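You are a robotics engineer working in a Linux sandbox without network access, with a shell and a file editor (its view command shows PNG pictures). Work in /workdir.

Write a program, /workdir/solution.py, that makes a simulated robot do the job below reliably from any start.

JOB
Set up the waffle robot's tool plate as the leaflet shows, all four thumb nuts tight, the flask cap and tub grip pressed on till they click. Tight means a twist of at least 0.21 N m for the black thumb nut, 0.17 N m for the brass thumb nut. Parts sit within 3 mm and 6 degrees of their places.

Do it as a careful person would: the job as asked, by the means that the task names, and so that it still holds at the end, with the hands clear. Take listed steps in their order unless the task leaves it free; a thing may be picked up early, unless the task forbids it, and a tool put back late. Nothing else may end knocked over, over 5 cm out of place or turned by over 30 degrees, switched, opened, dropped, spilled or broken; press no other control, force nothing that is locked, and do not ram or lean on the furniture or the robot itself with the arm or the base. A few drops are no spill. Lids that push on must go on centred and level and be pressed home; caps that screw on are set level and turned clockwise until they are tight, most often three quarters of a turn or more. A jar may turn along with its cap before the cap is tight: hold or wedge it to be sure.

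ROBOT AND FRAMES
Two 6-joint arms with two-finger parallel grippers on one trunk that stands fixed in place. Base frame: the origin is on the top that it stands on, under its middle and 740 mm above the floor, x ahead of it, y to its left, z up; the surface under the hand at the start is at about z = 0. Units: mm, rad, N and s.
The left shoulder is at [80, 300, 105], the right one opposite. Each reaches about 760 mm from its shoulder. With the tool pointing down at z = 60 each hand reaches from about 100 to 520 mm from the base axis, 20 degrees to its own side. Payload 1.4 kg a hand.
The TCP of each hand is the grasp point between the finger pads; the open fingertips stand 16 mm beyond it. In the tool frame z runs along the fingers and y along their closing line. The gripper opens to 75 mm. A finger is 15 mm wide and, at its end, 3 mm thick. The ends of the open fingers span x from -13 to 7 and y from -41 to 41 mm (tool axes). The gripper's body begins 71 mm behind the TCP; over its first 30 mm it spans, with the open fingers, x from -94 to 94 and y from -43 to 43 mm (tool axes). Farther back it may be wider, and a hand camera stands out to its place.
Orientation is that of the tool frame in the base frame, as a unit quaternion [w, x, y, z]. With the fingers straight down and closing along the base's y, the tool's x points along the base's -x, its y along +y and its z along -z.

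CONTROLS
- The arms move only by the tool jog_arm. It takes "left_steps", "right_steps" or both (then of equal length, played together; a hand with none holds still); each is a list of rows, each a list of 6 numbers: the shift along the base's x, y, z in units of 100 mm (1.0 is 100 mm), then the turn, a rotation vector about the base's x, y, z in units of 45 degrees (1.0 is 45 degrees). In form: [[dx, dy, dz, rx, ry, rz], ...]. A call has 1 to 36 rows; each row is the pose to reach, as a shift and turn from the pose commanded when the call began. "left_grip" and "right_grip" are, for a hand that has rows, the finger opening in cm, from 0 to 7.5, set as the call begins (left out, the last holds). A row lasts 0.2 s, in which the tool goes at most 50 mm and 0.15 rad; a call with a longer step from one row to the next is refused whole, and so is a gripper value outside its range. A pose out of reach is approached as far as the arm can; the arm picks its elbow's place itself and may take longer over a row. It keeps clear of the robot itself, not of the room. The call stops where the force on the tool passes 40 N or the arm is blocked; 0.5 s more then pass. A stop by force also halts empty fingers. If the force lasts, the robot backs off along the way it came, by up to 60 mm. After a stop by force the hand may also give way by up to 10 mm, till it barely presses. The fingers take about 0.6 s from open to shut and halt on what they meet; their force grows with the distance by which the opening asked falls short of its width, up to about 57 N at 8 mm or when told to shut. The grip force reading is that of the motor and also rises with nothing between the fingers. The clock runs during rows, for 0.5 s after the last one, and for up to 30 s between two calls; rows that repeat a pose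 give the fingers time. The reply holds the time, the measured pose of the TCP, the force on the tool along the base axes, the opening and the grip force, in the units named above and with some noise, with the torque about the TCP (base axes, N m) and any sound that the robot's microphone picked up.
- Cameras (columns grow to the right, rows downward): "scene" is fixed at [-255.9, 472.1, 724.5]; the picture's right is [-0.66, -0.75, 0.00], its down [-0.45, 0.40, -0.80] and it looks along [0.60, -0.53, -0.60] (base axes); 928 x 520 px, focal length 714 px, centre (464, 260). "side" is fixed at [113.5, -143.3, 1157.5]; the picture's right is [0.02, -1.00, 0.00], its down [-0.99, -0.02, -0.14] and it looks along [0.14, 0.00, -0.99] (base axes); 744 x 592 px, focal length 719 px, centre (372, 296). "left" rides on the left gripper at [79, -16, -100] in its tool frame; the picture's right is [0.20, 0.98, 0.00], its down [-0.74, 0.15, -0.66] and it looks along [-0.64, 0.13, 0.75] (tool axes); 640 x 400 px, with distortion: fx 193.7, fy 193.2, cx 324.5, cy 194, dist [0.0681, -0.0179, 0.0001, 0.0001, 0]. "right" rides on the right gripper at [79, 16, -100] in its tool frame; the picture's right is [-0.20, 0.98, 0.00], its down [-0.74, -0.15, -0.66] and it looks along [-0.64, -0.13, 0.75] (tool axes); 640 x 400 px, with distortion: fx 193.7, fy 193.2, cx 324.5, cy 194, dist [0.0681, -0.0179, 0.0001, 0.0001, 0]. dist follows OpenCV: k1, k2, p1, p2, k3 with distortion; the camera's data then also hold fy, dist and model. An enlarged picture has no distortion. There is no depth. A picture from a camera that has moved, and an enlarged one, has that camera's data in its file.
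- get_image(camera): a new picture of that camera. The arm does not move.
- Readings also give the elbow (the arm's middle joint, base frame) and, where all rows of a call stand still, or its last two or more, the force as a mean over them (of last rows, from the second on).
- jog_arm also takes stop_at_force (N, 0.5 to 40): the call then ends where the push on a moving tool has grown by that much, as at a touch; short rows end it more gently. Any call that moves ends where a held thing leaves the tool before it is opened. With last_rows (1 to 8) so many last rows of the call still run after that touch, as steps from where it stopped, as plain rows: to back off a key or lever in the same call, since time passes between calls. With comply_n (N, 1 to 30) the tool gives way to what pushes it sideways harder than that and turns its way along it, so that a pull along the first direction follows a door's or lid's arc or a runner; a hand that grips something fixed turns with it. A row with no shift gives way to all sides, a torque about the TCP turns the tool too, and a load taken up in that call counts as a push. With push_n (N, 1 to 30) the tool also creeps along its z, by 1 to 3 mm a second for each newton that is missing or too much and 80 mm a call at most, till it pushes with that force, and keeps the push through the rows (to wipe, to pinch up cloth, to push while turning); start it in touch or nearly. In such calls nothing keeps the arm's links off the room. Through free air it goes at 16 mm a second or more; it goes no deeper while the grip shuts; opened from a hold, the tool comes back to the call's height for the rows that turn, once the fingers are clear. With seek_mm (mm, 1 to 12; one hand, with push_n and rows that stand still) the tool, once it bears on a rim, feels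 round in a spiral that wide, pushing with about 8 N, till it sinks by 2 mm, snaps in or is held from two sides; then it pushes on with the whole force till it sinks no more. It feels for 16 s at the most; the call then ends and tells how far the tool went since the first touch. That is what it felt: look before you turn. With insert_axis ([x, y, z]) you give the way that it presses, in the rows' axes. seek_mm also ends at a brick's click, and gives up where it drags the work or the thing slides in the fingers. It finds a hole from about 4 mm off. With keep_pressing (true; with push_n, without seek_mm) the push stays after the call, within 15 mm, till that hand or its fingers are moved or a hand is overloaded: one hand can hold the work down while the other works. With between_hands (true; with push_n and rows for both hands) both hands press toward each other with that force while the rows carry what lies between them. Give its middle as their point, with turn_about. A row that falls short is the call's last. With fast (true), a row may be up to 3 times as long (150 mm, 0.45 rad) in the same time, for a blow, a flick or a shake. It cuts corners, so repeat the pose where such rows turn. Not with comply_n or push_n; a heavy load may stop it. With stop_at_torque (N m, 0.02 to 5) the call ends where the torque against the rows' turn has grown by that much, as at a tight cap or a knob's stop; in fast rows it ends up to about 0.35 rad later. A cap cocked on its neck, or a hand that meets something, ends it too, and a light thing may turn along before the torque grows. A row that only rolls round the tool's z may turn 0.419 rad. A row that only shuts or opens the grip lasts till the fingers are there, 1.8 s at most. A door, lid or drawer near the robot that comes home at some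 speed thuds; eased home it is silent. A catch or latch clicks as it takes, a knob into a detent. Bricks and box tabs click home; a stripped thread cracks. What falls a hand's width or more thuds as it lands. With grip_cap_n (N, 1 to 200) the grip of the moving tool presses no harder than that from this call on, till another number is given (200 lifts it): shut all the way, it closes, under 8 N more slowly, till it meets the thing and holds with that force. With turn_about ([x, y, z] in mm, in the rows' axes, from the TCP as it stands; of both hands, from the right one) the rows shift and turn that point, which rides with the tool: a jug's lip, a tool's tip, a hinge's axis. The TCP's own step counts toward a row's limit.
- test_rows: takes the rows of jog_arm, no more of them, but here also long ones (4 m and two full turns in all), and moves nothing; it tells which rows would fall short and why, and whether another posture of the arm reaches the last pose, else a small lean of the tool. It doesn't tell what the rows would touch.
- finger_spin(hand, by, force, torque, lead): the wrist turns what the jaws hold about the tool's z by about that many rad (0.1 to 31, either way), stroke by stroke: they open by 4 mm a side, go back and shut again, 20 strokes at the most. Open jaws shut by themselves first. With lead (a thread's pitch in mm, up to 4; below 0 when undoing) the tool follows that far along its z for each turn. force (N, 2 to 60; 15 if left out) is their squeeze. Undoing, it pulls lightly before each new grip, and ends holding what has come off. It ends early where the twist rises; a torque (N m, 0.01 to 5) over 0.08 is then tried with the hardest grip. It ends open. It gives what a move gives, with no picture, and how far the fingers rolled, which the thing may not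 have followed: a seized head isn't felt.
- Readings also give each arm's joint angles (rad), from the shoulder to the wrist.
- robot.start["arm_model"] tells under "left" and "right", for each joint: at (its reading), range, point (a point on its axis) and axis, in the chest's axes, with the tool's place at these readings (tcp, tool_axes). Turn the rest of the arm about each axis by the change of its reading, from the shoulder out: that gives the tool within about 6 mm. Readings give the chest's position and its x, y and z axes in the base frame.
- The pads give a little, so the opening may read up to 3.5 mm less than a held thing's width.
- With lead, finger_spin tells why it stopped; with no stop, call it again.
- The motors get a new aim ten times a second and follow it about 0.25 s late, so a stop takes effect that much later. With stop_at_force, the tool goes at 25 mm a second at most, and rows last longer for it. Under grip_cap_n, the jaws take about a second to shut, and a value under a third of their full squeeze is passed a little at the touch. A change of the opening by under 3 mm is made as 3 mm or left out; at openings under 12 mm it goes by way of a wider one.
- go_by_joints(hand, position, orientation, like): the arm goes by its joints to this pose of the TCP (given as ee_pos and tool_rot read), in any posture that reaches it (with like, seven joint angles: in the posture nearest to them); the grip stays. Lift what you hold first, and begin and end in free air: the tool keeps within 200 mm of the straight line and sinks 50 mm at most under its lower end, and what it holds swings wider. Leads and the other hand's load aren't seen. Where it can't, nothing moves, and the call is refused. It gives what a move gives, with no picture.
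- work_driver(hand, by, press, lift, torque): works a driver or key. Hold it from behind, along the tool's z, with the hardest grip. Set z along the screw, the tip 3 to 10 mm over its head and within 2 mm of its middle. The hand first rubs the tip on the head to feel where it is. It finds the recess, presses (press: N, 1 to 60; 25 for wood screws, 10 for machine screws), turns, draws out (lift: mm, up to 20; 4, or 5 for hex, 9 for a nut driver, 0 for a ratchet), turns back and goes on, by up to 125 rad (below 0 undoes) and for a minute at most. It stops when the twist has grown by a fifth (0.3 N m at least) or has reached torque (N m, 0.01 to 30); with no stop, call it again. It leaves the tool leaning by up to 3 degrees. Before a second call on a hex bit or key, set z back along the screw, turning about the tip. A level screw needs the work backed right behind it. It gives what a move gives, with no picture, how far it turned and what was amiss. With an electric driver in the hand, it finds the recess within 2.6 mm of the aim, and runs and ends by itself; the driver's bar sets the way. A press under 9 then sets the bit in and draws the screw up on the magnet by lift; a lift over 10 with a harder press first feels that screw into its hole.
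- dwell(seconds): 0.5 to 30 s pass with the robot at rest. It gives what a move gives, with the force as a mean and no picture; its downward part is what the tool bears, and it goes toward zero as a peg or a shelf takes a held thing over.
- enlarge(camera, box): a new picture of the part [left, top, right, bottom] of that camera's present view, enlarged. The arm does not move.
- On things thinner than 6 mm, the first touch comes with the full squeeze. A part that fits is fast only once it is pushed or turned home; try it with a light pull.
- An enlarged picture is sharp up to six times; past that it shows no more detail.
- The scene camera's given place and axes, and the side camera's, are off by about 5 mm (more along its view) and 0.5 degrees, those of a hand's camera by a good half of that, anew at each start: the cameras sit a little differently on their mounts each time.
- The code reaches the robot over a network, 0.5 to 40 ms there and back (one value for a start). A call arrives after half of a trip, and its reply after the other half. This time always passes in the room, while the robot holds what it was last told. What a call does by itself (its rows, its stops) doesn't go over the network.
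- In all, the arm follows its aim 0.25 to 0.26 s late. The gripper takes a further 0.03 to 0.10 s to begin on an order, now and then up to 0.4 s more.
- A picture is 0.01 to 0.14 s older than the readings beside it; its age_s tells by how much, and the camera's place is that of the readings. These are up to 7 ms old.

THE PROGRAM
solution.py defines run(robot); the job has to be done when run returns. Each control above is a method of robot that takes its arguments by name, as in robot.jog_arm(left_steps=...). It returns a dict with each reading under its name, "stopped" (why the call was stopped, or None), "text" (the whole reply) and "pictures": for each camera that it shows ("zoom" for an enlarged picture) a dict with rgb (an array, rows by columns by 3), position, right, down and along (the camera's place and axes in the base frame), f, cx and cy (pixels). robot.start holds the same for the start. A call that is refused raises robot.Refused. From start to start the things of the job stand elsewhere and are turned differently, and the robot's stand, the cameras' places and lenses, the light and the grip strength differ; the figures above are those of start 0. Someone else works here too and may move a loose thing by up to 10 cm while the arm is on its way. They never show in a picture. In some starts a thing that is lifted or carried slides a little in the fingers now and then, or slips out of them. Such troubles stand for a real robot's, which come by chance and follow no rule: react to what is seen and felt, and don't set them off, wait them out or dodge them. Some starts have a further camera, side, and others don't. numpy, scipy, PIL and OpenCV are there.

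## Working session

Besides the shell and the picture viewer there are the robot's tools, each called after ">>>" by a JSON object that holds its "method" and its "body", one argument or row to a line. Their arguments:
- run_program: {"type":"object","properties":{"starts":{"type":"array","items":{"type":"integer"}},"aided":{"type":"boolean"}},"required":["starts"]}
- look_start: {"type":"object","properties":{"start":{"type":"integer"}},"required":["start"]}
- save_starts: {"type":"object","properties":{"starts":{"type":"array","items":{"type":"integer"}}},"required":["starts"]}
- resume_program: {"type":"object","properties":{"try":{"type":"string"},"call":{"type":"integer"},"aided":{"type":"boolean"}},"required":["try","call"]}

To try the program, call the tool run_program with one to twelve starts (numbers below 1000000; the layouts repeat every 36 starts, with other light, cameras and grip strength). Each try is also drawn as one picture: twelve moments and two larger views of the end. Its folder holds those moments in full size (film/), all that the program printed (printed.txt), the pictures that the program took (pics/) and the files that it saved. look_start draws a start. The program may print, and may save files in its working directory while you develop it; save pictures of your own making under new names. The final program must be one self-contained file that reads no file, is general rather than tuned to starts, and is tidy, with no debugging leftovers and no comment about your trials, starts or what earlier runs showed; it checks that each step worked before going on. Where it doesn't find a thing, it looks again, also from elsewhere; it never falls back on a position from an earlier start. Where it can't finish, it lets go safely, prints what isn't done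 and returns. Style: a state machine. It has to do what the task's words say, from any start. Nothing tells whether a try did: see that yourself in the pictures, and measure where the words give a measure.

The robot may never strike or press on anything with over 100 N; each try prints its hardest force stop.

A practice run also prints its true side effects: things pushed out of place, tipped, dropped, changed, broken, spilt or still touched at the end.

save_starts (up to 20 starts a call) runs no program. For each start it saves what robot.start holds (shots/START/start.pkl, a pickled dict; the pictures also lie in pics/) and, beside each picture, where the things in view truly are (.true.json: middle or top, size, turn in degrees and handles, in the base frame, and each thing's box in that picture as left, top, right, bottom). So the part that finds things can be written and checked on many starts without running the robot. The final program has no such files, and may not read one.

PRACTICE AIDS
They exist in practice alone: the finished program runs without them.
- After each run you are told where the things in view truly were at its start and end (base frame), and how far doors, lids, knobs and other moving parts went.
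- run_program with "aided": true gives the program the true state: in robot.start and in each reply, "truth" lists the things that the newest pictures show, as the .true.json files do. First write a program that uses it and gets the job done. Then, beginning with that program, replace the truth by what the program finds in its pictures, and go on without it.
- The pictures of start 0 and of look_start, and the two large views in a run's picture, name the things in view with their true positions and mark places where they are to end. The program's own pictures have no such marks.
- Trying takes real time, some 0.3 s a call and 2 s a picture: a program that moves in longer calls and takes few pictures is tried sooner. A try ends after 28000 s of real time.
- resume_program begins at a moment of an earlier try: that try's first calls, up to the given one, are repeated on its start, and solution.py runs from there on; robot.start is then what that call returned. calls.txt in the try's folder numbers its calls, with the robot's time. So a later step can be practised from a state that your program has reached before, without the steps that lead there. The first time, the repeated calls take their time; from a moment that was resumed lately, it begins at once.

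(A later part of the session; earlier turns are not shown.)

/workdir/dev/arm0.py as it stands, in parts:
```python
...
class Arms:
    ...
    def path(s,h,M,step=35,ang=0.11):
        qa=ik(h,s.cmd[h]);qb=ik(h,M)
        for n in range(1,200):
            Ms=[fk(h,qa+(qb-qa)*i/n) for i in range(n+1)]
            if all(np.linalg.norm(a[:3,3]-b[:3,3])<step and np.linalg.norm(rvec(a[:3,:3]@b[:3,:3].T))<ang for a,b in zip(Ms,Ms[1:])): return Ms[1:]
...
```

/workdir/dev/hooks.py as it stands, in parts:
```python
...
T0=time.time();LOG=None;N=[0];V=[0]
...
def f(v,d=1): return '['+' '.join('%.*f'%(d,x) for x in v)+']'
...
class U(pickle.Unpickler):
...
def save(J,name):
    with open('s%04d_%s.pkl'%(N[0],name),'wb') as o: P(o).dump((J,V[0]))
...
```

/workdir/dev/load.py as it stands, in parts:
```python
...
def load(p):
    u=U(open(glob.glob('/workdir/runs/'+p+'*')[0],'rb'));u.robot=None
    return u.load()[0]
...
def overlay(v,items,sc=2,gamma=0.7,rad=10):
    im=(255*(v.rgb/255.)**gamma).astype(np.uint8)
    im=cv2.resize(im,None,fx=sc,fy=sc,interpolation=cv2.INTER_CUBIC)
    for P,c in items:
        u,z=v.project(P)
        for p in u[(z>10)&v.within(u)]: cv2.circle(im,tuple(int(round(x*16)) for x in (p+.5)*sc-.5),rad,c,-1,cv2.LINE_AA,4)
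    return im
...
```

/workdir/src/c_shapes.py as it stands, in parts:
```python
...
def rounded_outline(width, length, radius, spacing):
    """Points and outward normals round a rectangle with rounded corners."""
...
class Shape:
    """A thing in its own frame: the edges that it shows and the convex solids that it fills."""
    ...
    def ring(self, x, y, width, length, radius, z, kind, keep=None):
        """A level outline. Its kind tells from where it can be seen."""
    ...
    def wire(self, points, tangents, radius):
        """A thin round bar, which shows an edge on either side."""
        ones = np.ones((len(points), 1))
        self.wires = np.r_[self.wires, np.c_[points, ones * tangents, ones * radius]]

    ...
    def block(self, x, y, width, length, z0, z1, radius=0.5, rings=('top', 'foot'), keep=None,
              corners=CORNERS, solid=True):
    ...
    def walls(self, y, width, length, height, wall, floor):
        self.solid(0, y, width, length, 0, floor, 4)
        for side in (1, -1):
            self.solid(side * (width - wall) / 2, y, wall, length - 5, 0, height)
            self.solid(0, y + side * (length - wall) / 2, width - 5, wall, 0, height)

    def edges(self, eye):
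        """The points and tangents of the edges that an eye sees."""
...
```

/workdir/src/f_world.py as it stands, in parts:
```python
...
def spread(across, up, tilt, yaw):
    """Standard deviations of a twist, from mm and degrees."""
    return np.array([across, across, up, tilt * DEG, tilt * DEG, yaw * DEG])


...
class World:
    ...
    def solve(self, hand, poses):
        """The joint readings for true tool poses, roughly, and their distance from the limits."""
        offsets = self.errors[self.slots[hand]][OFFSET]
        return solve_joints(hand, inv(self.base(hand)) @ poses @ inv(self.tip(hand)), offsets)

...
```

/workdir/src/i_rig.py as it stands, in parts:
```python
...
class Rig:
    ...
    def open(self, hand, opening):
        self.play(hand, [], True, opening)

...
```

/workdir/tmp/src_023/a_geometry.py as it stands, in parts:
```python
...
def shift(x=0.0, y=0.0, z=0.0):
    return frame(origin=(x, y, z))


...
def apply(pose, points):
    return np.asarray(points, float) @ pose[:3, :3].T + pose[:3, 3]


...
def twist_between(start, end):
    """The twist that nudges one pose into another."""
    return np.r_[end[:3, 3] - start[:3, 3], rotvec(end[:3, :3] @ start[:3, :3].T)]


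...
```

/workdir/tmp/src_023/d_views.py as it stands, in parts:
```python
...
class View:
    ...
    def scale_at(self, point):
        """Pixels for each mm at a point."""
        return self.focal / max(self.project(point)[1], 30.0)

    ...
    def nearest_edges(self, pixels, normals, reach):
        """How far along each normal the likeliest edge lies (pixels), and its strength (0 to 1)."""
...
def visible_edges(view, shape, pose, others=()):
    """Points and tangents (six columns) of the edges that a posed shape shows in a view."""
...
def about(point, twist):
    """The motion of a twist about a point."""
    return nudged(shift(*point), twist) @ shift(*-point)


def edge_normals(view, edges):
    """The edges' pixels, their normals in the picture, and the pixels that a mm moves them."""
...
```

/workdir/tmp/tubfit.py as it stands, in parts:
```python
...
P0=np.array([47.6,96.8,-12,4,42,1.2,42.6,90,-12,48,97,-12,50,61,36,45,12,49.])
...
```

```bash
cd /workdir; cat src/j_job.py
```

```text
from i_rig import *

# --------------------------------------------------------------------------------------- job

# Postures (of the right arm, in degrees) from which the hand's camera looks down on the table.
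LOOKOUTS = ((25, 0, -10, -6, 20, -90), (15, 10, -20, -6, -20, 90), (-30, 0, -10, -6, -20, 90),
            (5, -14, 0, -6, 0, 0))
MORE_LOOKOUTS = ((55, 10, -20, -6, 0, 0), (-20, 15, -25, -6, 0, 0), (-65, 0, -10, -6, 0, 0),
                 (50, 0, -10, -6, -20, 90), (-60, 0, -10, -6, 20, -90), (20, 20, -30, -6, 0, 0))
TABLE_POINTS = AREA[20:-10:10, 35:-35:10].reshape(-1, 3) + 10 * Z


def corners_of(shape, pose, margin):
    points = apply(pose, np.vstack(shape.solids))
    return (points[:, None] + margin * np.r_[np.eye(3), -np.eye(3)]).reshape(-1, 3)


class Job:
    """The state machine. Each state is a method that returns the next one."""

    def __init__(self, robot):
        self.rig = Rig(robot)
        self.world = self.rig.world
        self.steps = list(leaflet_steps())
        self.grasps = {kind: Grasps(kind) for kind in KINDS.values() if kind.pinches}
        self.body = self.hand = self.move = self.stroke = self.taken_at = None
        self.tries = self.surveys = self.mishaps = self.probes = self.strokes = 0
        self.hover, self.drags = 0.0, []

    def run(self):
        state = self.survey
        while state:
            try:
                state = state()
            except Slipped:
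                state = self.lose_load
            except (Blocked, self.rig.robot.Refused):
                self.mishaps += 1
                state = self.back_off if self.mishaps < 10 else self.report

    # -- what the states share

    @property
    def step(self):
        return self.steps[0]

    @property
    def base(self):
        return self.world.named(self.step.base)[0]

    def goal(self):
        return self.base.local @ shift(*self.step.seat)

    def target(self):
        """Where the present move is to leave the part."""
        return self.goal() @ self.move.target if self.move.final else self.move.target

    def grasp_pose(self):
        pose, move = self.body.local, self.move
        return skewed(pose @ move.grasp, pose @ move.centre[:, None], move.skew)

    def placing_pose(self, height):
        """The tool's pose with the part so high over its target."""
        return shift(z=height) @ self.target() @ inv(self.body.local)

    def can_place(self):
        """Whether the part can still be set down, as it now sits between the fingers."""
        tool, terrain = self.placing_pose(0), terrain_of(self.world)
        return (self.world.solve(self.hand, tool)[1] > 0
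                and terrain.gap(terrain.bare, tool, np.r_[BODY_POINTS, fingers_at(self.move.width + 3)]) > -1)

    def height(self):
        return (self.world.pose(self.body) - self.target())[2, 3]

    def placed(self, height=0.0):
        """Whether the part is in its place, or at most so high over it."""
        pose, goal = self.body.local, self.goal()
        error = (pose - goal)[:3, 3]
        return (norm(error[:2]) < 2.5 and -3 < error[2] < height + 1.8
                and self.body.kind.mismatch(pose, goal)[1] < 4 * DEG)

    def on_nut(self):
        """The tool's poses in a stroke on the nut."""
        return shift(*self.goal()[:2, 3], self.body.local[2, 3]) @ self.stroke

    def turn_back(self):
        """Lets go of the nut, returns to the stroke's start and sees how far down it is."""
        poses, tool = self.on_nut(), self.world.tool(self.hand)
        nearest = norm(rotvec(inv(tool) @ poses)).argmin()
        self.rig.trace(self.hand, poses[nearest::-1], 8, 0.38, opening=self.body.kind.core[0] + 12, fast=True)
        self.world.loosen(self.body, spread(0.05, 0.4, 0.05, 0))
        self.world.jostle(self.goal()[:3, 3])
        self.inspect()

    def look_round(self, camera, bar, points=TABLE_POINTS):
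        if camera in SIDES:
            local = apply(inv(self.world.tool(camera) @ self.world.mount(camera)), points)
            points, focal = points[(norm(local) < 570) & (local[:, 1] < 0.4 * local[:, 2])], 500
        else:
            focal = 1.25 * norm(self.rig.lenses[camera]['position'] - 330 * X)
        view = self.rig.look(camera, points, focal)
        if view:
            scan(self.world, view, bar)

    def inspect(self, *more, margin=14):
        """Takes a close picture of the part. Gives the view if the part is there."""
        body = self.body
        points = [corners_of(body.kind.shape, pose, margin) for pose in (self.world.pose(body), *more)]
        view = self.rig.look(self.hand, np.vstack(points))
        if view and self.world.observe(view).get(body, 0) >= body.kind.support:
            body.sure = True
            return view
        return None

    def let_go(self):
        """Opens the fingers a little and lifts them off the part."""
        self.rig.open(self.hand, release_opening(self.move.width))
        self.rig.rise(self.hand, 28, touching=True)

    def lose_sight(self):
        self.world.forget(self.body)
        return self.search

    # -- the states

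    def survey(self):
        rig, world = self.rig, self.world
        self.surveys += 1
        for hand in SIDES:
            rig.park(hand)
        for camera in rig.fixed_cameras:
            self.look_round(camera, 1.4)
        for lookouts, bar in ((LOOKOUTS, 1.4), (MORE_LOOKOUTS, 1.3)):
            for hand in SIDES:
                for count, lookout in enumerate(lookouts):
                    if world.missing() or self.surveys == 1 and lookouts is LOOKOUTS and count < 3:
                        rig.swing(hand, posture(hand, lookout))
                        self.look_round(hand, bar)
        for body in world.missing():
            body.lead = None
        return self.choose

    def search(self):
        """Looks from several sides round the places from which parts have gone."""
        for body in self.world.missing():
            lead, body.lead = body.lead, None
            if lead is not None:
                for hand, joints in plan_lookouts(self.world, lead, 4):
                    self.rig.swing(hand, joints)
                    self.look_round(hand, 1.35, TABLE_POINTS[norm((TABLE_POINTS - lead)[:, :2]) < 190])
                    if body.local is not None:
                        break
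        return self.choose

    def choose(self):
        """Plans the next move of the leaflet's present step."""
        world = self.world
        if not self.steps:
            return self.finish
        for body in world.loose_parts():
            if body.local is not None and body.misses >= 2:
                world.forget(body)
        if any(body.lead is not None for body in world.missing()):
            return self.search
        bodies = [body for body in world.named(self.step.part) if body.local is not None and not body.fitted]
        if not bodies or self.base.local is None:
            return self.survey if self.surveys < 4 else self.finish
        self.tries += 1
        if self.tries > 12:
            return self.finish
        bodies.sort(key=lambda body: norm((body.local - self.goal())[:2, 3]) * (body is not self.body))
        for self.body in bodies:
            if self.step.lead and self.placed(self.step.bearing):
                return self.reach_nut
            self.move = plan_move(world, self.body, self.step, self.goal(), self.grasps[self.body.kind])
            if self.move:
                self.hand, self.body.local = self.move.hand, self.body.local @ self.move.twin
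                return self.approach
        return self.lose_sight()

    def approach(self):
        """Comes down on the part in stages, looking each time whether it still lies as planned."""
        rig, hand, body, planned = self.rig, self.hand, self.body, self.body.local
        floor = tallest(self.world.loose_parts())
        top = apply(body.local, np.vstack(body.kind.shape.solids))[:, 2].max()
        low = np.clip(top + 25 - self.grasp_pose()[2, 3], 30, 60)
        high = max(floor + 32 - self.grasp_pose()[2, 3], low)
        rig.travel(hand, self.grasp_pose(), high, floor)
        rig.open(hand, approach_opening(self.move.width, self.move.skew))
        self.world.loosen(body, spread(0.3, 0, 0, 0.5))
        for height, margin in ((high, 60), (low, 14), (10, 14))[int(high < low + 25):]:
            if height < high:
                rig.descend(hand, self.grasp_pose(), height)
            view = self.inspect(margin=margin)
            if not view:
                return self.lose_sight()
            if body.kind.reversible and height < high:
                turned = reversed_pose(self.world, view, body)
                body.local = body.local if turned is None else turned
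            distance, angle = body.kind.mismatch(body.local, planned)
            if distance > 6 or angle > 6 * DEG:
                return self.choose
        return self.grasp

    def grasp(self):
        rig, hand, body, move = self.rig, self.hand, self.body, self.move
        rig.settle(hand, shift(z=4) @ self.grasp_pose(), 0.8)
        rig.glide(hand, self.grasp_pose(), touching=True)
        rig.shut(hand, body.kind.squeeze)
        if not move.width - 4.5 < rig.gap(hand) < move.width + 2 + 30 * abs(move.skew):
            rig.open(hand, approach_opening(move.width, move.skew))
            rig.rise(hand, 28, touching=True)
            return self.lose_sight()
        tool = self.taken_at = self.world.tool(hand)
        pose, centre = body.local, (body.local @ move.centre)[:3]
        closing = (pose @ move.grasp)[:3, 1]
        squeezed = np.r_[tool[:3, 1] * ((tool[:3, 3] - centre) @ tool[:3, 1]), np.cross(closing, tool[:3, 1])]
        doubt = np.r_[0.4, 0.3, 0.3, np.array([0.6, 1, 0.6]) * DEG + abs(move.skew) / 2]
        self.world.take(body, hand, about(centre, squeezed) @ pose, doubt)
        body.width = move.width
        rig.rise(hand, 8)
        self.inspect()
        return self.carry

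    def carry(self):
        travel = self.step.travel if self.move.final else 0
        self.rig.travel(self.hand, self.placing_pose(travel + 5), 8)
        self.world.loosen(self.body, spread(0.15, 0.15, 0.3, 0.3))
        if not self.inspect(self.target()):
            self.world.loosen(self.body, np.r_[4, 0.5, 4, 2 * DEG, 12 * DEG, 2 * DEG])
            if not self.inspect(margin=30):
                return self.put_back
        if not self.can_place():
            return self.put_back
        self.hover, self.probes = travel + 2, 0
        return self.align if self.move.final else self.set_down

    def set_down(self):
        self.rig.glide(self.hand, self.placing_pose(4))
        self.rig.glide(self.hand, self.placing_pose(-0.5), 2, touching=True)
        return self.release

    def put_back(self):
        """Sets the part down where it was taken."""
        rig, hand, body = self.rig, self.hand, self.body
        tool = self.taken_at
        tool = shift(z=max(self.world.floor(tool[:3, 3]) - lowest(body.kind.shape, tool @ body.local), 0)) @ tool
        rig.travel(hand, tool, 15)
        rig.descend(hand, tool, 4)
        rig.glide(hand, tool, 2, touching=True)
        self.move.final = False
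        return self.release

    def align(self):
        """Holds the part just over its seat, by sight."""
        self.probes += 1
        if self.probes > 14 or not self.can_place():
            return self.put_back
        for _ in range(3):
            self.rig.glide(self.hand, self.placing_pose(self.hover), touching=self.hover < self.step.travel)
            self.inspect(self.target())
            error = twist_between(self.world.pose(self.body), self.target())
            if norm(error[:2]) < 1.2 and norm(error[3:]) < DEG:
                break
        return self.insert

    def insert(self):
        """Lowers the part. If it stands on a rim, the next try goes a little to one side."""
        rig, hand, step = self.rig, self.hand, self.step
        radius, angle = 0.45 * np.sqrt(max(self.probes - 2, 0)), 2.4 * self.probes
        aside = shift(radius * np.cos(angle), radius * np.sin(angle))
        end = step.bearing - 2
        for height in np.r_[np.arange(self.hover - 7, end + 3, -6), end]:
            rig.glide(hand, aside @ self.placing_pose(height), 3, touching=True)
            if self.height() > max(height + 2.8, step.bearing + 2):
                self.world.jostle(self.goal()[:3, 3])
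                self.hover = min(self.height() + 3.5, step.travel + 2)
                return self.align
        self.world.jostle(self.goal()[:3, 3])
        return self.press if step.clicks else self.release

    def press(self):
        rig, hand = self.rig, self.hand
        clicks = rig.clicks
        for height in self.height() - np.arange(3, 19, 3):
            rig.glide(hand, self.placing_pose(height), 2, touching=True)
            if rig.clicks > clicks:
                rig.glide(hand, self.placing_pose(self.height()), 3, touching=True)
                return self.release
        self.hover = self.step.travel + 2
        return self.align

    def release(self):
        world, body = self.world, self.body
        if self.move.final:
            height = self.step.bearing if self.step.lead else 0
            world.put(body, shift(z=height) @ self.target(), spread(0.6, 0.9, 0.9, 1), self.base)
        else:
            world.put(body, world.settled(body.kind, world.pose(body)), spread(1.5, 0.1, 0.1, 2))
        self.let_go()
        if not self.inspect():
            return self.lose_sight()
        return self.check if self.move.final and not self.step.lead else self.choose

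    def reach_nut(self):
        rig, body = self.rig, self.body
        self.hand, self.stroke = plan_stroke(self.world, body, self.goal()[:3, 3])
        rig.travel(self.hand, self.on_nut()[0], 25)
        rig.open(self.hand, body.kind.core[0] + 12)
        self.inspect()
        rig.settle(self.hand, self.on_nut()[0], 1.5)
        self.strokes, self.drags = 0, []
        return self.run_down

    def run_down(self):
        """One stroke with a light grip, which ends where the nut begins to bear."""
        rig, hand, body = self.rig, self.hand, self.body
        self.strokes += 1
        if self.strokes > 20:
            rig.rise(hand, 28)
            return self.choose
        drops = np.arange(len(self.stroke)) * self.step.lead / 72
        poses = [shift(z=-drop) @ pose for drop, pose in zip(drops, self.on_nut())]
        free = rig.trace(hand, poses, 8, 0.38, touching=True, opening=0, grip_cap_n=26, stop_at_torque=0.1,
                         fast=True)
        drag = rig.reply[hand + '_moment'][2]
        if free:
            body.local = shift(z=-drops[-1]) @ body.local
            self.drags.append(drag)
        self.turn_back()
        return self.run_down if free and drag < np.median(self.drags) + 0.1 else self.tighten

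    def tighten(self):
        """Turns the nut in small steps with a firm grip until the twist is well over its mark."""
        rig, hand, twists = self.rig, self.hand, [0, 0]
        rig.shut(hand, self.body.kind.squeeze)
        for pose in self.on_nut()[1:15]:
            rig.glide(hand, pose, touching=True)
            twists.append(rig.reply[hand + '_moment'][2] - np.median(self.drags or [0.1]))
            if min(twists[-2:]) > 1.5 * self.step.twist:
                break
        if min(twists[-2:]) < 1.25 * self.step.twist:
            self.turn_back()
            return self.run_down
        rig.open(hand, self.body.kind.core[0] + 12)
        rig.rise(hand, 28)
        self.world.jostle(self.goal()[:3, 3])
        self.inspect()
        return self.check

    def check(self):
        body = self.body
        if not self.placed():
            return self.choose
        twins = body.local @ body.kind.symmetries
        body.local = twins[norm(rotvec(inv(self.goal()) @ twins)).argmin()]
        body.fitted, self.tries = True, 0
        self.steps.pop(0)
        return self.choose

    def lose_load(self):
        self.world.forget(self.body)
        self.rig.open(self.hand, OPEN)
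        self.rig.rise(self.hand, 30, touching=True)
        return self.search

    def back_off(self):
        """After an unforeseen touch or a refused move, goes up and takes stock."""
        hand = self.rig.moving
        self.rig.rise(hand, 30, touching=True)
        if self.rig.load(hand):
            return self.put_back
        self.look_round(hand, 1.4)
        return self.choose

    def finish(self):
        for hand in SIDES:
            self.rig.park(hand)
        return self.report

    def report(self):
        print('Not done: ' + ', '.join(step.label for step in self.steps) if self.steps else 'The plate is set up.')


def run(robot):
    Job(robot).run()
```

```bash
cd /workdir; cat dev/hooks.py dev/load.py dev/ed.py solution.py tmp/lg.sh tmp/orbit.py tmp/tubfit.py
```

```text
"""Development wrapper: logs calls, states and annotated views; supports resuming."""
import sys,os,time,pickle,json,traceback,copy,re
os.environ.setdefault('OMP_NUM_THREADS','1')
sys.path[:0]=['/workdir/src','/workdir/dev']
import j_job
from j_job import *
from data import draw
from PIL import Image
CFG=json.load(open('/workdir/dev/cfg.json'))
T0=time.time();LOG=None;N=[0];V=[0]
def log(*a):
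    LOG.write('[%d|%ds] '%(N[0],time.time()-T0)+' '.join(str(x) for x in a)+'\n');LOG.flush()
def f(v,d=1): return '['+' '.join('%.*f'%(d,x) for x in v)+']'
def tw(t): return f(t[:3])+f(t[3:]/DEG)
STD=re.compile(r'^(t|(left|right)_[a-z_ ]+|chest [a-z]+|(left|right) joints allow.*):')
class Proxy:
    def __init__(s,r): s.r=r;s.start=r.start;s.Refused=r.Refused
    def __getattr__(s,n):
        if n.startswith('__'): raise AttributeError(n)
        def call(**k):
            N[0]+=1
            r=getattr(s.r,n)(**k)
            if n not in('enlarge','get_image'):
                h=k.get('hand') or ('left' if 'left_steps' in k else 'right')
                extra=' | '.join(l for l in r['text'].split('\n') if l and not STD.match(l))
                o={a:(round(b,2) if isinstance(b,float) else b) for a,b in k.items() if not a.endswith('steps') and a!='hand'}
                rows=k.get(h+'_steps')
                if h+'_ee_pos' in r: log('   ',n[:6],h[0],len(rows) if rows else '',f(np.array(rows[-1][:3])*100) if rows else '',o or '','->',f(r[h+'_ee_pos']),'F',f(r[h+'_force'],0),'M',f(r[h+'_moment'],2),'gap',r[h+'_finger_gap'],r[h+'_gripper_force'],(r['stopped'] or '')[:90],extra[:60] if r['stopped'] else extra,'t%d'%r['t'])
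                else: log('   ',n,r['text'][:400])
                if r.get('truth'): TRUTH[:]=r['truth']
            return r
        return call
TRUTH=[]
_obs=World.observe
def observe(w,v):
    S=_obs(w,v);V[0]+=1
    log('  view',V[0],v.camera,' '.join('%s %.2f'%(b.kind.name,s) for b,s in S.items()))
    if CFG.get('pics',1):
        im=draw(w,v,1);Image.fromarray(im).save('v%03d.jpg'%V[0],quality=85)
    if CFG.get('keep'): pickle.dump((v.camera,v.rgb,v.given,v.focal,v.centre,v.pose,v.screens and [m for _,m in v.screens],[(b.kind.name,w.pose(b),b.hand) for b in w.found()]),open('v%03d.pkl'%V[0],'wb'))
    J=JOB[0]
    if J.body is not None and J.move is not None and J.body.hand and J.steps: log('      held err',tw(twist_between(J.target(),w.pose(J.body))),'slide',tw(twist_between(inv(J.move.grasp),J.body.local)))
    return S
World.observe=observe
_abs=World._absorb
def absorb(w,v,b,fit,gate):
    r=_abs(w,v,b,fit,gate)
    if not r and fit.support>0.6: log('      gated',b.kind.name,'%.2f %d/%d'%(fit.support,w.surprise,gate))
    return r
World._absorb=absorb
_play=Rig.play
def play(rig,hand,rows,*a,**k):
    try: return _play(rig,hand,rows,*a,**k)
    finally:
        if len(rows): log('      at',f((read_pose(rig.reply,hand)-tool_pose(hand,rows[-1]))[:3,3]))
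Rig.play=play
JOB=[None]
class P(pickle.Pickler):
    def persistent_id(s,o):
        if isinstance(o,Kind): return ('kind',o.name)
        if isinstance(o,Proxy): return ('robot',)
        if isinstance(o,Grasps): return ('grasps',o.kind.name)
class U(pickle.Unpickler):
    def persistent_load(s,p):
        if p[0]=='robot': return s.robot
        k=KINDS.get(p[1],OPEN_FINGERS)
        return k if p[0]=='kind' else Grasps(k)
def save(J,name):
    with open('s%04d_%s.pkl'%(N[0],name),'wb') as o: P(o).dump((J,V[0]))
def wrap(name):
    fn=getattr(Job,name)
    def state(J,*a):
        if not a:
            with open('s%04d_%s.pkl'%(N[0],name),'wb') as o: P(o).dump((J,V[0])) if name in CFG.get('save',['choose','press','lose_load','search','put_back','back_off']) else None
            if not os.path.getsize(o.name): os.remove(o.name)
        m=J.move;info=''
        if name=='approach':
            T=J.grasp_pose();info='%s %s w%d tilt %d skew %d at %s -> %s'%(J.body.kind.name,m.hand,m.width,np.degrees(np.arcsin(-T[2,0])),m.skew/DEG,f(J.body.local[:3,3],0),'final' if m.final else f(m.target[:3,3],0))
        if name=='choose' and J.steps:
            info='%s try %d missing %s'%(J.step.label,J.tries,[b.kind.name for b in J.world.missing()])
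            if J.step.label==CFG.get('stop'): log('STOP');return None
        if name in('release','press','insert') and J.body.hand: info=tw(twist_between(J.target(),J.world.pose(J.body)))
        if name in('check','run_down','tighten','reach_nut'): info=f((J.body.local-J.goal())[:3,3])+' %.1f'%(J.body.kind.mismatch(J.body.local,J.goal())[1]/DEG)
        log(name.upper(),info)
        try: r=fn(J,*a)
        except (Slipped,Blocked) as e: log('!!',type(e).__name__);raise
        return r
    def outer(J,*a):
        return state(J,*a)
    outer.__name__=name
    setattr(Job,name,outer)
src=open('/workdir/src/j_job.py').read()
STATES=re.findall(r'def (\w+)\(self\)',src[src.index('# -- the states'):])
for n in STATES:
    if n not in CFG.get('nolog',[]): wrap(n)
def run(robot):
    global LOG,T0
    LOG=open('log.txt','w');T0=time.time();N[0]=V[0]=0;R=Proxy(robot)
    try:
        if CFG.get('resume') and robot.start.get('t',0)>0:
            u=U(open('/workdir/runs/'+CFG['resume'],'rb'));u.robot=R;J,V[0]=u.load();JOB[0]=J
            m=re.search(r's(\d+)_(\w+)\.pkl',CFG['resume']);N[0]=int(m[1]);first=getattr(J,CFG.get('state') or m[2])
            if CFG.get('fresh_steps',1): J.steps=[s for s in leaflet_steps() if s.label in [x.label for x in J.steps]]
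            if CFG.get('script'): exec(open(CFG['script']).read(),dict(globals(),J=J,R=R));return
            J.survey=first;J.run()
        else:
            J=JOB[0]=Job(R)
            if CFG.get('skip'): J.steps=[s for s in J.steps if not any(k in s.label for k in CFG['skip'])]
            if CFG.get('script'): J.survey();exec(open(CFG['script']).read(),dict(globals(),J=J,R=R))
            else: J.run()
    except Exception: log(traceback.format_exc());print(traceback.format_exc()[-900:])
    import resource;print('real',round(time.time()-T0),'cpu',round(time.process_time()),'MB',resource.getrusage(0).ru_maxrss//1024)
import sys,glob
sys.path[:0]=['/workdir/src','/workdir/dev']
from hooks import *
def load(p):
    u=U(open(glob.glob('/workdir/runs/'+p+'*')[0],'rb'));u.robot=None
    return u.load()[0]
def show(J,names=None):
    P=inv(J.world.named('plate')[0].local)
    for b in J.world.found():
        if (b.fitted or b.hand) and not names or names and b.kind.name in names:
            T=P@J.world.pose(b);print('  %-7s'%b.kind.name,f(T[:3,3]),f(rotvec(T)/DEG))
from data import draw
def pics(run):
    out=[]
    for j in sorted(glob.glob('/workdir/runs/%s/pics/*_zoom.json'%run)):
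        d=json.load(open(j));d['file']=j[:-4]+'png';out.append(d)
    return out
def last_view(J,run,hand=None):
    hand=hand or J.hand;p=(read_pose(J.rig.reply,hand)@camera_mount(hand))[:3,3]
    d=min(pics(run),key=lambda d:norm(np.array(d['position'])-p))
    d['rgb']=np.array(Image.open(d['file']).convert('RGB'))
    return J.rig._view(hand,d),d['file']
def overlay(v,items,sc=2,gamma=0.7,rad=10):
    im=(255*(v.rgb/255.)**gamma).astype(np.uint8)
    im=cv2.resize(im,None,fx=sc,fy=sc,interpolation=cv2.INTER_CUBIC)
    for P,c in items:
        u,z=v.project(P)
        for p in u[(z>10)&v.within(u)]: cv2.circle(im,tuple(int(round(x*16)) for x in (p+.5)*sc-.5),rad,c,-1,cv2.LINE_AA,4)
    return im
def onplane(v,T,px,axis,value):
    "back-project pixel to the plane local[axis]=value"
    e=apply(inv(T),v.eye);d=T[:3,:3].T@v.pose[:3,:3]@np.r_[(np.array(px)-v.centre)/v.focal,1]
    return e+d*(value-e[axis])/d[axis]
def sub(fn,a,b,n=1):
    p='/workdir/src/'+fn;s=open(p).read();assert s.count(a)>=1,(fn,a)
    assert n==0 or s.count(a)==1,('ambiguous',fn,a)
    open(p,'w').write(s.replace(a,b))
def between(fn,a,b,new):
    p='/workdir/src/'+fn;s=open(p).read();i=s.index(a);j=s.index(b,i) if b else len(s)
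    open(p,'w').write(s[:i]+new+s[j:])
import sys
sys.path.insert(0,'/workdir/dev')
from hooks import run
#!/bin/bash
cat /workdir/runs/$1*/log.txt | cut -c1-${2:-250} | sed 's/jog_ar //' | paste -sd' ' | sed 's/\[[0-9]*|[0-9]*s\] *at/ at/g; s/\[\([0-9]*\)|[0-9]*s\] */\n\1 /g'
w,rig=J.world,J.rig
b=w.named('tub')[0];J.body=b;out=[]
P=apply(b.local,b.kind.shape.middle)
hand='right' if P[1]<0 else 'left';J.hand=hand;ter=terrain_of(w)
cands=[]
for az in range(0,360,30):
    for el,dist in ((72,170),(50,170),(35,190)):
        d=-np.array([np.cos(az*DEG)*np.cos(el*DEG),np.sin(az*DEG)*np.cos(el*DEG),np.sin(el*DEG)])
        best=None
        for roll in range(0,360,15):
          for off in (0,15,30):
            x=unit(np.cross(d,Z));Rm=rot(d*roll*DEG)@np.c_[x,np.cross(d,x),d]@rot(-X*off*DEG)
            T=frame(Rm,P-d*dist)@inv(w.mount(hand));j,sp=w.solve(hand,T)
            if sp>4*DEG and T[2,2]<-0.5 and ter.gap(ter.broad,T,np.r_[BODY_POINTS,fingers_at(75)])>15:
                if not best or T[2,2]<best[0]: best=(T[2,2],T)
        if best: cands.append(best[1])
log('cands',len(cands))
for T in cands[::max(1,len(cands)//14)]:
    rig.swing(hand,w.readings_for(hand,T));v=rig.look(hand,corners_of(b.kind.shape,b.local,14))
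    if v is None: continue
    keep=b.local;S=w.observe(v);w.aim(v);v._cache={}
    out.append((v,b.local.copy(),[(o.kind.name,w.pose(o)) for o in w.found() if o is not b]))
pickle.dump(out,open('orbit.pkl','wb'))
import sys;sys.path.insert(0,'dev')
from load import *
from scipy.optimize import least_squares
def make(p):
    w,l,y,r,h,rho,fw,fl,fy,ow,ol,oy,bw,bfar,bh,th,tw,ty=p
    s=Shape(2.5)
    s.block(0,(37+bfar)/2,bw,bfar-37,0,bh,2);s.block(0,ty,tw,tw,bh,th,2)
    s.block(0,oy,ow,ol,0,41,4,rings=('foot',),solid=False)
    rim,n=rounded_outline(w,l,r,3.0);s.wire(rim+(0,y,h),np.cross(Z,n),rho)
    s.ring(0,fy,fw,fl,2,2.5,'floor');s.walls(-12,47.5,96.5,40.5,0.5,2.5);return s
P0=np.array([47.6,96.8,-12,4,42,1.2,42.6,90,-12,48,97,-12,50,61,36,45,12,49.])
def views():
    out=[]
    for run,sts,lo,hi in [('023_start6',['s0453','s0466','s0485'],504,533),('023_start5',['s0454','s0466'],500,530)]:
        Js=[load(run+'/'+s) for s in sts]
        for d in pics(run):
            if not lo<=int(os.path.basename(d['file'])[:3])<=hi: continue
            d['rgb']=np.array(Image.open(d['file']).convert('RGB'));best=None
            for J in Js:
                v=View('right',d);v.joints=solve_joints('right',v.given@inv(camera_mount('right')))[0];J.world.follow('right',v.joints);J.world.aim(v)
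                back=inv(J.world.mount('right'));b=J.world.named('tub')[0]
                v.screens=[(FINGERS[s],back@shift(y=s*g)) for s in(1,-1) for g in ((24.7,) if b.hand else (27.5,32))]
                T=J.world.pose(b);sh=make(P0);cov=np.diag(spread(2,2,1.5,1)**2)
                others=[(o.kind.shape,J.world.pose(o)) for o in J.world.found() if o is not b]
                for k in range(2):
                    e=visible_edges(v,sh,T,others);m=apply(T,sh.middle)
                    if len(e)<60: break
                    fit=refine(v,e,m,cov,search(v,e,m,cov));T=fit.motion@T;cov/=9
                else:
                    if not best or fit.support>best[0]: best=(fit.support,v,T,others)
            if best: print(run,d['file'][-12:],'%.2f'%best[0]);out.append(best[1:]) if best[0]>0.55 else 0
    return out
if __name__=='__main__':
    V=views();pickle.dump(V,open('tmp/tubv.pkl','wb'))
    ims=[overlay(v,[(visible_edges(v,make(P0),T,o)[:,:3],(255,0,0))],2,1.0)[40:790,350:950] for v,T,o in (V[0],V[3],V[-2])]
    Image.fromarray(np.hstack(ims)).save('tmp/o.png')
```

```bash
cd /workdir; echo '{"keep":0}' > dev/cfg.json; cat > tmp/orb2.py <<'E'
import sys;sys.path[:0]=['dev','tmp']
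from load import *
from tubfit import make,P0
O=[]
for s in (6,5):
    o=U(open('runs/024_start%d/orbit.pkl'%s,'rb')).load();print(s,len(o));O+=o
if __name__=='__main__':
    ims=[]
    for v,T,oth in O[:12]:
        e=visible_edges(v,KINDS['tub'].shape,T,[(KINDS[n].shape,p) for n,p in oth])
        im=overlay(v,[(e[:,:3],(255,0,0))],1,0.9,12);ims.append(cv2.resize(im,(640,400)))
    Image.fromarray(np.vstack([np.hstack(ims[i:i+3]) for i in range(0,12,3)])).save('tmp/o.png')
E
python3 tmp/orb2.py
```

```text
6 26
5 15
```

View /workdir/tmp/o.png

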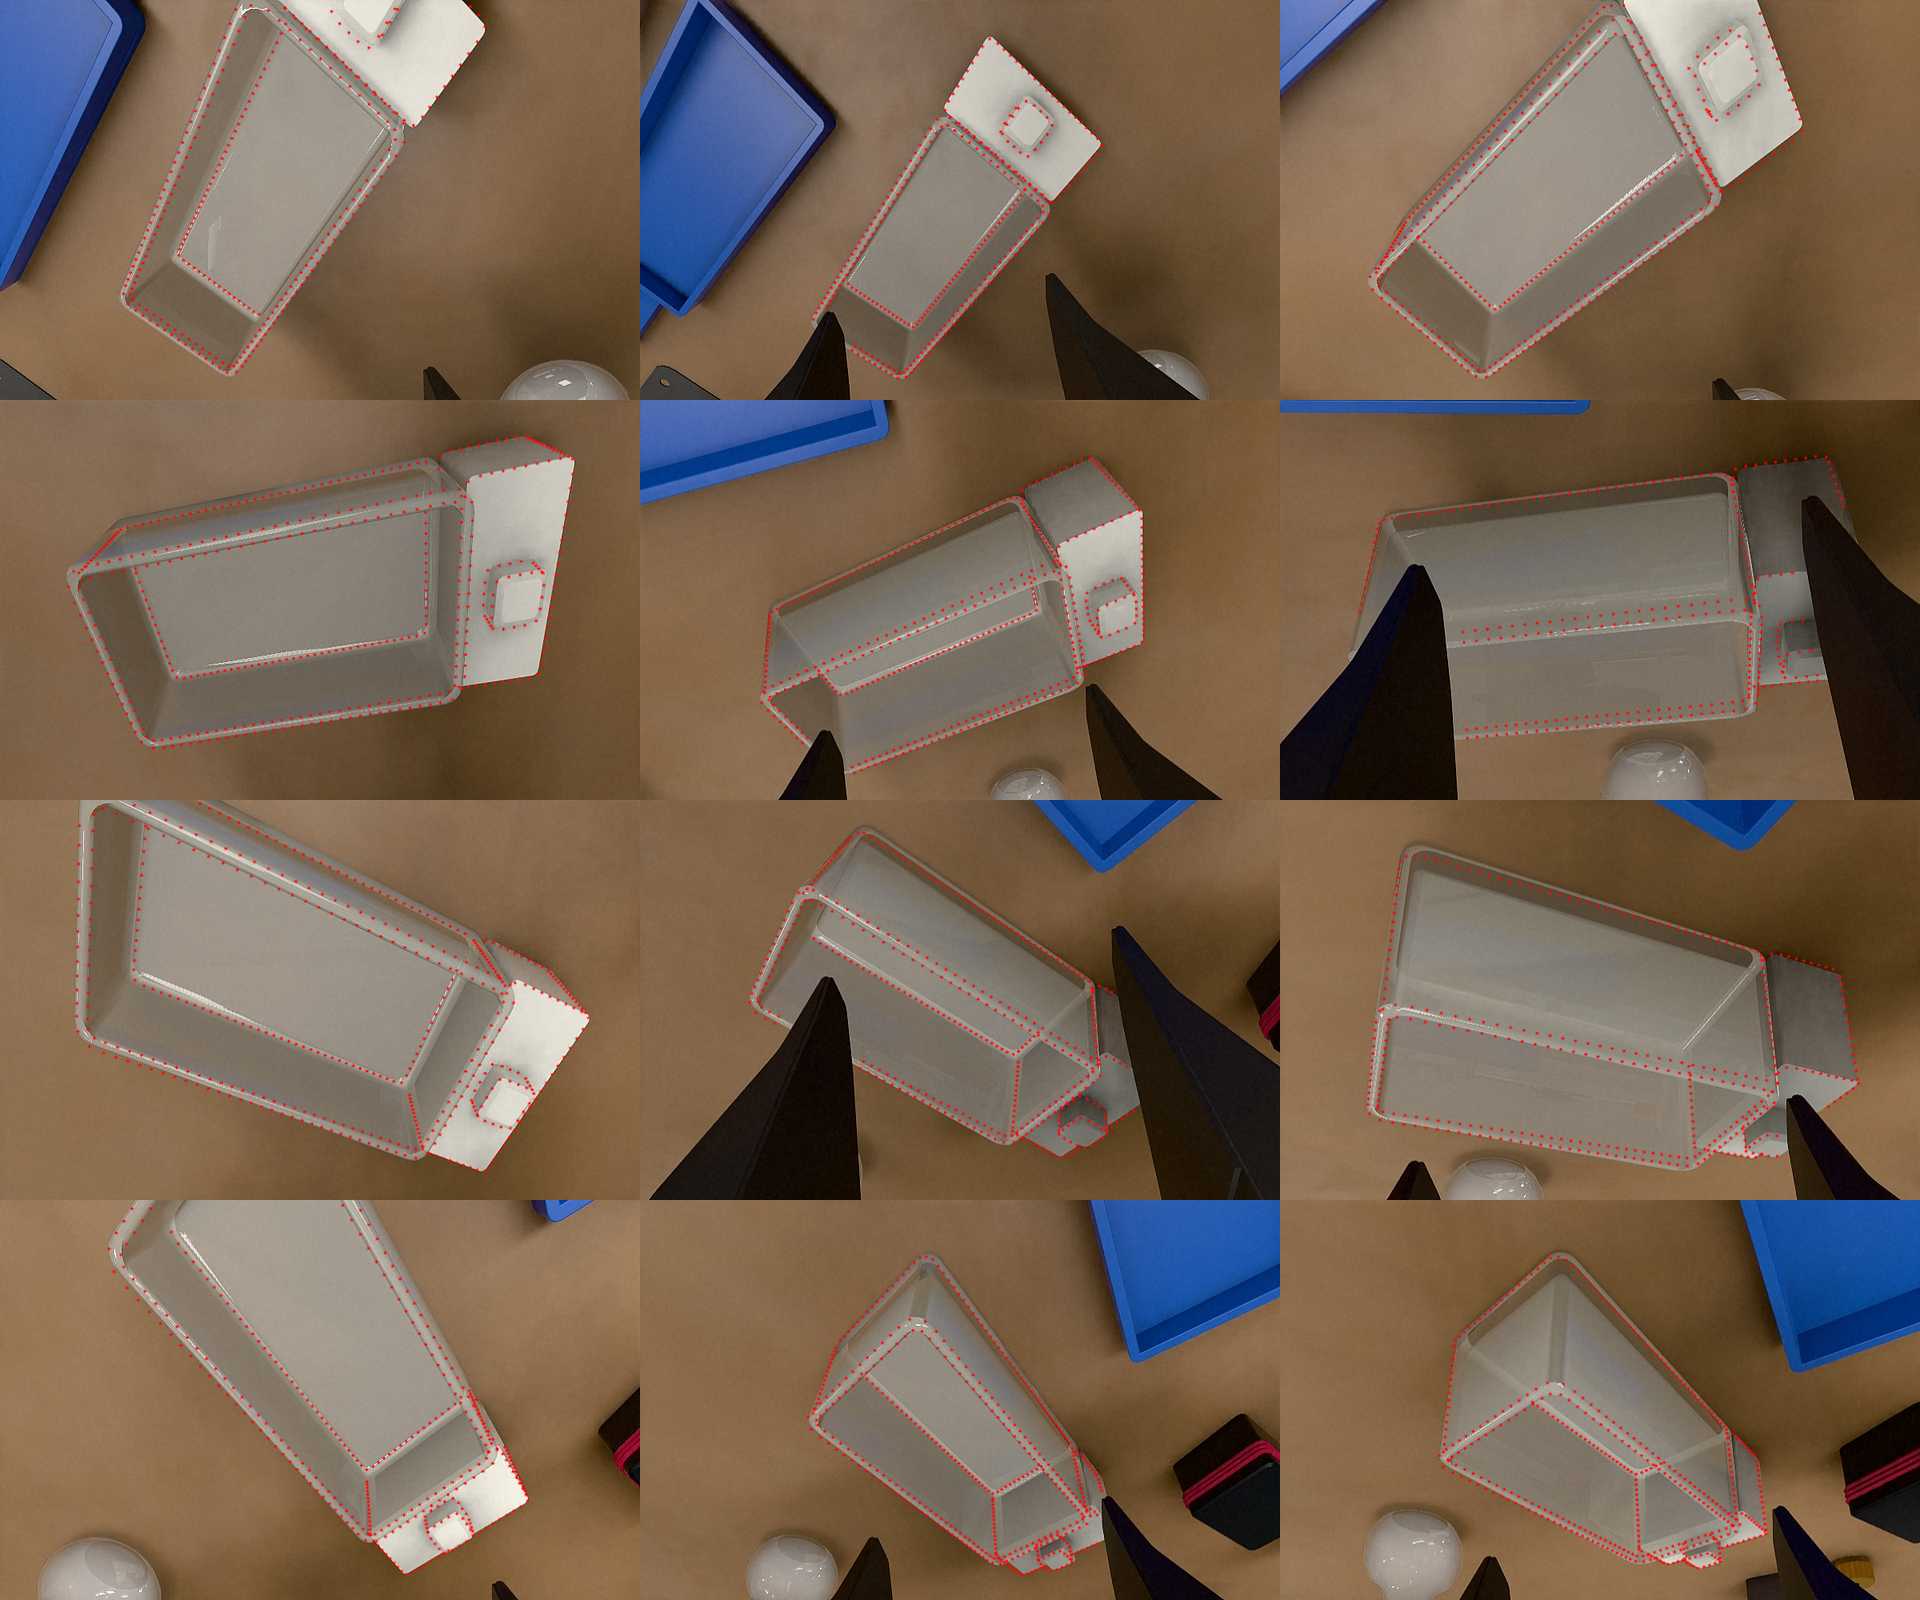

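```bash
cd /workdir; cat > tmp/jointfit.py <<'E'
import sys;sys.path[:0]=['dev','tmp']
from load import *
from scipy.spatial import cKDTree
def joint(make,p0,sig,V,iters=(4,3,2.5,2,1.5,1.2,1,1),psig=spread(2,2,1,1)):
    "V: list of [view, pose, others]"
    p=p0.astype(float).copy();n=len(p);T0=[x[1].copy() for x in V]
    for it in iters:
        sh=make(p);shs=[make(p+0.02*np.eye(n)[i]) for i in range(n)]
        H=np.diag(1/sig**2);g=(p0-p)/sig**2;keep=[];tot=[]
        for k,(v,T,oth) in enumerate(V):
            e=visible_edges(v,sh,T,oth)
            if len(e)<30: keep.append(None);continue
            m=apply(T,sh.middle);sc=v.scale_at(m);px,nr,gn=edge_normals(v,e);reach=max(2,0.6*sc)*it
            off,st=v.nearest_edges(px,nr,reach);w=st/(1+(off/(0.35*reach))**2)/(3*(0.4**2+(0.12*sc)**2))
            A=np.zeros((len(e),n));eye=apply(inv(T),v.eye);loc=apply(inv(T),e[:,:3])
            for i,s in enumerate(shs):
                q=s.edges(eye)[0];d,j=cKDTree(q).query(loc);dd=((q[j]-loc)@T[:3,:3].T*gn).sum(1)/0.02;A[:,i]=np.where(d<0.06,dd,0)
            B=np.c_[gn,np.cross(e[:,:3]-m,gn)]
            cur=twist_between(T0[k]@shift(*sh.middle),T@shift(*sh.middle))
            BB=B.T@(B*w[:,None])+np.diag(1/psig**2);BA=B.T@(A*w[:,None]);gb=B.T@(w*off)-cur/psig**2
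            H+=A.T@(A*w[:,None])-BA.T@np.linalg.solve(BB,BA);g+=A.T@(w*off)-BA.T@np.linalg.solve(BB,gb)
            keep.append((BB,BA,gb,m));tot.append(np.mean(np.minimum(1,1.6*st)*np.exp(-(off/(0.6*max(2,0.8*sc)))**4)))
        dp=np.linalg.solve(H,g);p+=dp
        for k,x in enumerate(keep):
            if x: V[k][1]=about(x[3],np.linalg.solve(x[0],x[2]-x[1]@dp))@V[k][1]
        print('%.3f'%np.mean(tot),f(p,2))
    print('sd   ',f(np.sqrt(np.diag(np.linalg.inv(H))),2))
    return p
E
cat > tmp/tubfit2.py <<'E'
from jointfit import *
from orb2 import O
def make(p):
    w,l,y,r,h,rho,fw,fl,fy,fz,ow,ol,oy,bw,bnear,bh,th,tw,ty,tt,orr=p
    s=Shape(2.5)
    s.block(0,(bnear+61)/2,bw,61-bnear,0,bh,2)
    s.block(0,ty,tw,tw,bh,th-1.5,1,rings=('foot',));s.block(0,ty,tt,tt,bh,th,1,rings=('top',),corners=())
    s.block(0,oy,ow,ol,0,41,orr,rings=('foot',),solid=False)
    rim,n=rounded_outline(w,l,r,3.0);s.wire(rim+(0,y,h),np.cross(Z,n),rho)
    s.ring(0,fy,fw,fl,2,fz,'floor');s.walls(-12,47,95,42.5,0.5,1.5);return s
P0=np.array([47.6,96.8,-12,4,44.6,1.3,42.6,90,-12,2.5,48,97,-12,50,37,36,45.5,12,49.,9.5,4])
if __name__=='__main__':
    V=[[v,T,[(KINDS[n].shape,p) for n,p in oth]] for v,T,oth in O]
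    print('w,l,y,r,h,rho,fw,fl,fy,fz,ow,ol,oy,bw,bnear,bh,th,tw,ty,tt,orr')
    sig=np.ones(len(P0))*1.5;sig[13]=0.05
    p=joint(make,P0,sig,V,iters=(3,2.5,2,2,1.5,1.5,1.2,1,1,1))
    pickle.dump((p,[x[1] for x in V]),open('tmp/tubp.pkl','wb'))
    ims=[overlay(v,[(visible_edges(v,make(p),T,o)[:,:3],(255,0,0))],1.5,0.9,12) for v,T,o in [V[i] for i in (3,5,6,8)]]
    ims=[cv2.resize(i,(960,600)) for i in ims]
    Image.fromarray(np.vstack([np.hstack(ims[:2]),np.hstack(ims[2:])])).save('tmp/o.png')
E
cd /workdir; time python3 tmp/tubfit2.py
```

```text
6 26
5 15
w,l,y,r,h,rho,fw,fl,fy,fz,ow,ol,oy,bw,bnear,bh,th,tw,ty,tt,orr
0.383 [47.33 96.22 -11.98 4.20 44.54 1.05 43.47 90.62 -12.22 2.17 47.85 96.54 -11.97 50.01 36.87 35.47 45.18 11.47 49.22 9.98 3.27]
0.504 [47.20 96.10 -12.08 4.32 44.62 0.97 44.23 91.17 -12.46 1.98 47.62 96.44 -12.04 49.99 36.75 35.33 45.01 11.34 49.31 10.27 2.60]
0.605 [47.12 95.97 -12.12 4.15 44.71 0.95 44.44 91.37 -12.57 2.01 47.47 96.41 -12.07 50.00 36.72 35.33 44.94 11.32 49.40 10.47 2.24]
0.637 [47.06 95.81 -12.13 4.01 44.72 0.95 44.61 91.48 -12.60 1.99 47.31 96.36 -12.07 50.00 36.72 35.30 44.67 11.33 49.47 10.77 1.95]
0.668 [47.04 95.68 -12.16 3.86 44.71 0.95 44.66 91.52 -12.63 1.98 47.19 96.34 -12.09 50.00 36.72 35.29 44.46 11.37 49.52 11.07 1.75]
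0.685 [47.02 95.52 -12.16 3.75 44.69 0.96 44.71 91.45 -12.60 1.99 47.06 96.27 -12.07 50.01 36.73 35.26 44.18 11.43 49.62 11.41 1.56]
0.708 [47.01 95.41 -12.17 3.66 44.65 0.97 44.80 91.42 -12.56 1.99 46.94 96.22 -12.05 50.02 36.75 35.24 44.01 11.51 49.72 11.65 1.43]
0.722 [47.01 95.32 -12.18 3.61 44.62 0.98 44.89 91.40 -12.54 1.95 46.83 96.16 -12.03 50.03 36.77 35.21 43.93 11.56 49.77 11.77 1.31]
0.729 [47.01 95.26 -12.19 3.58 44.59 0.98 44.96 91.39 -12.52 1.93 46.74 96.10 -12.02 50.03 36.79 35.18 43.88 11.58 49.80 11.84 1.21]
0.735 [47.01 95.21 -12.19 3.55 44.56 0.99 45.02 91.37 -12.51 1.94 46.64 96.05 -12.01 50.04 36.80 35.15 43.83 11.60 49.82 11.89 1.10]
sd    [0.05 0.09 0.07 0.07 0.06 0.00 0.10 0.11 0.07 0.07 0.06 0.11 0.07 0.04 0.03 0.06 0.07 0.04 0.03 0.04 0.09]
real	0m22.041s
user	0m21.574s
sys	0m0.436s
```

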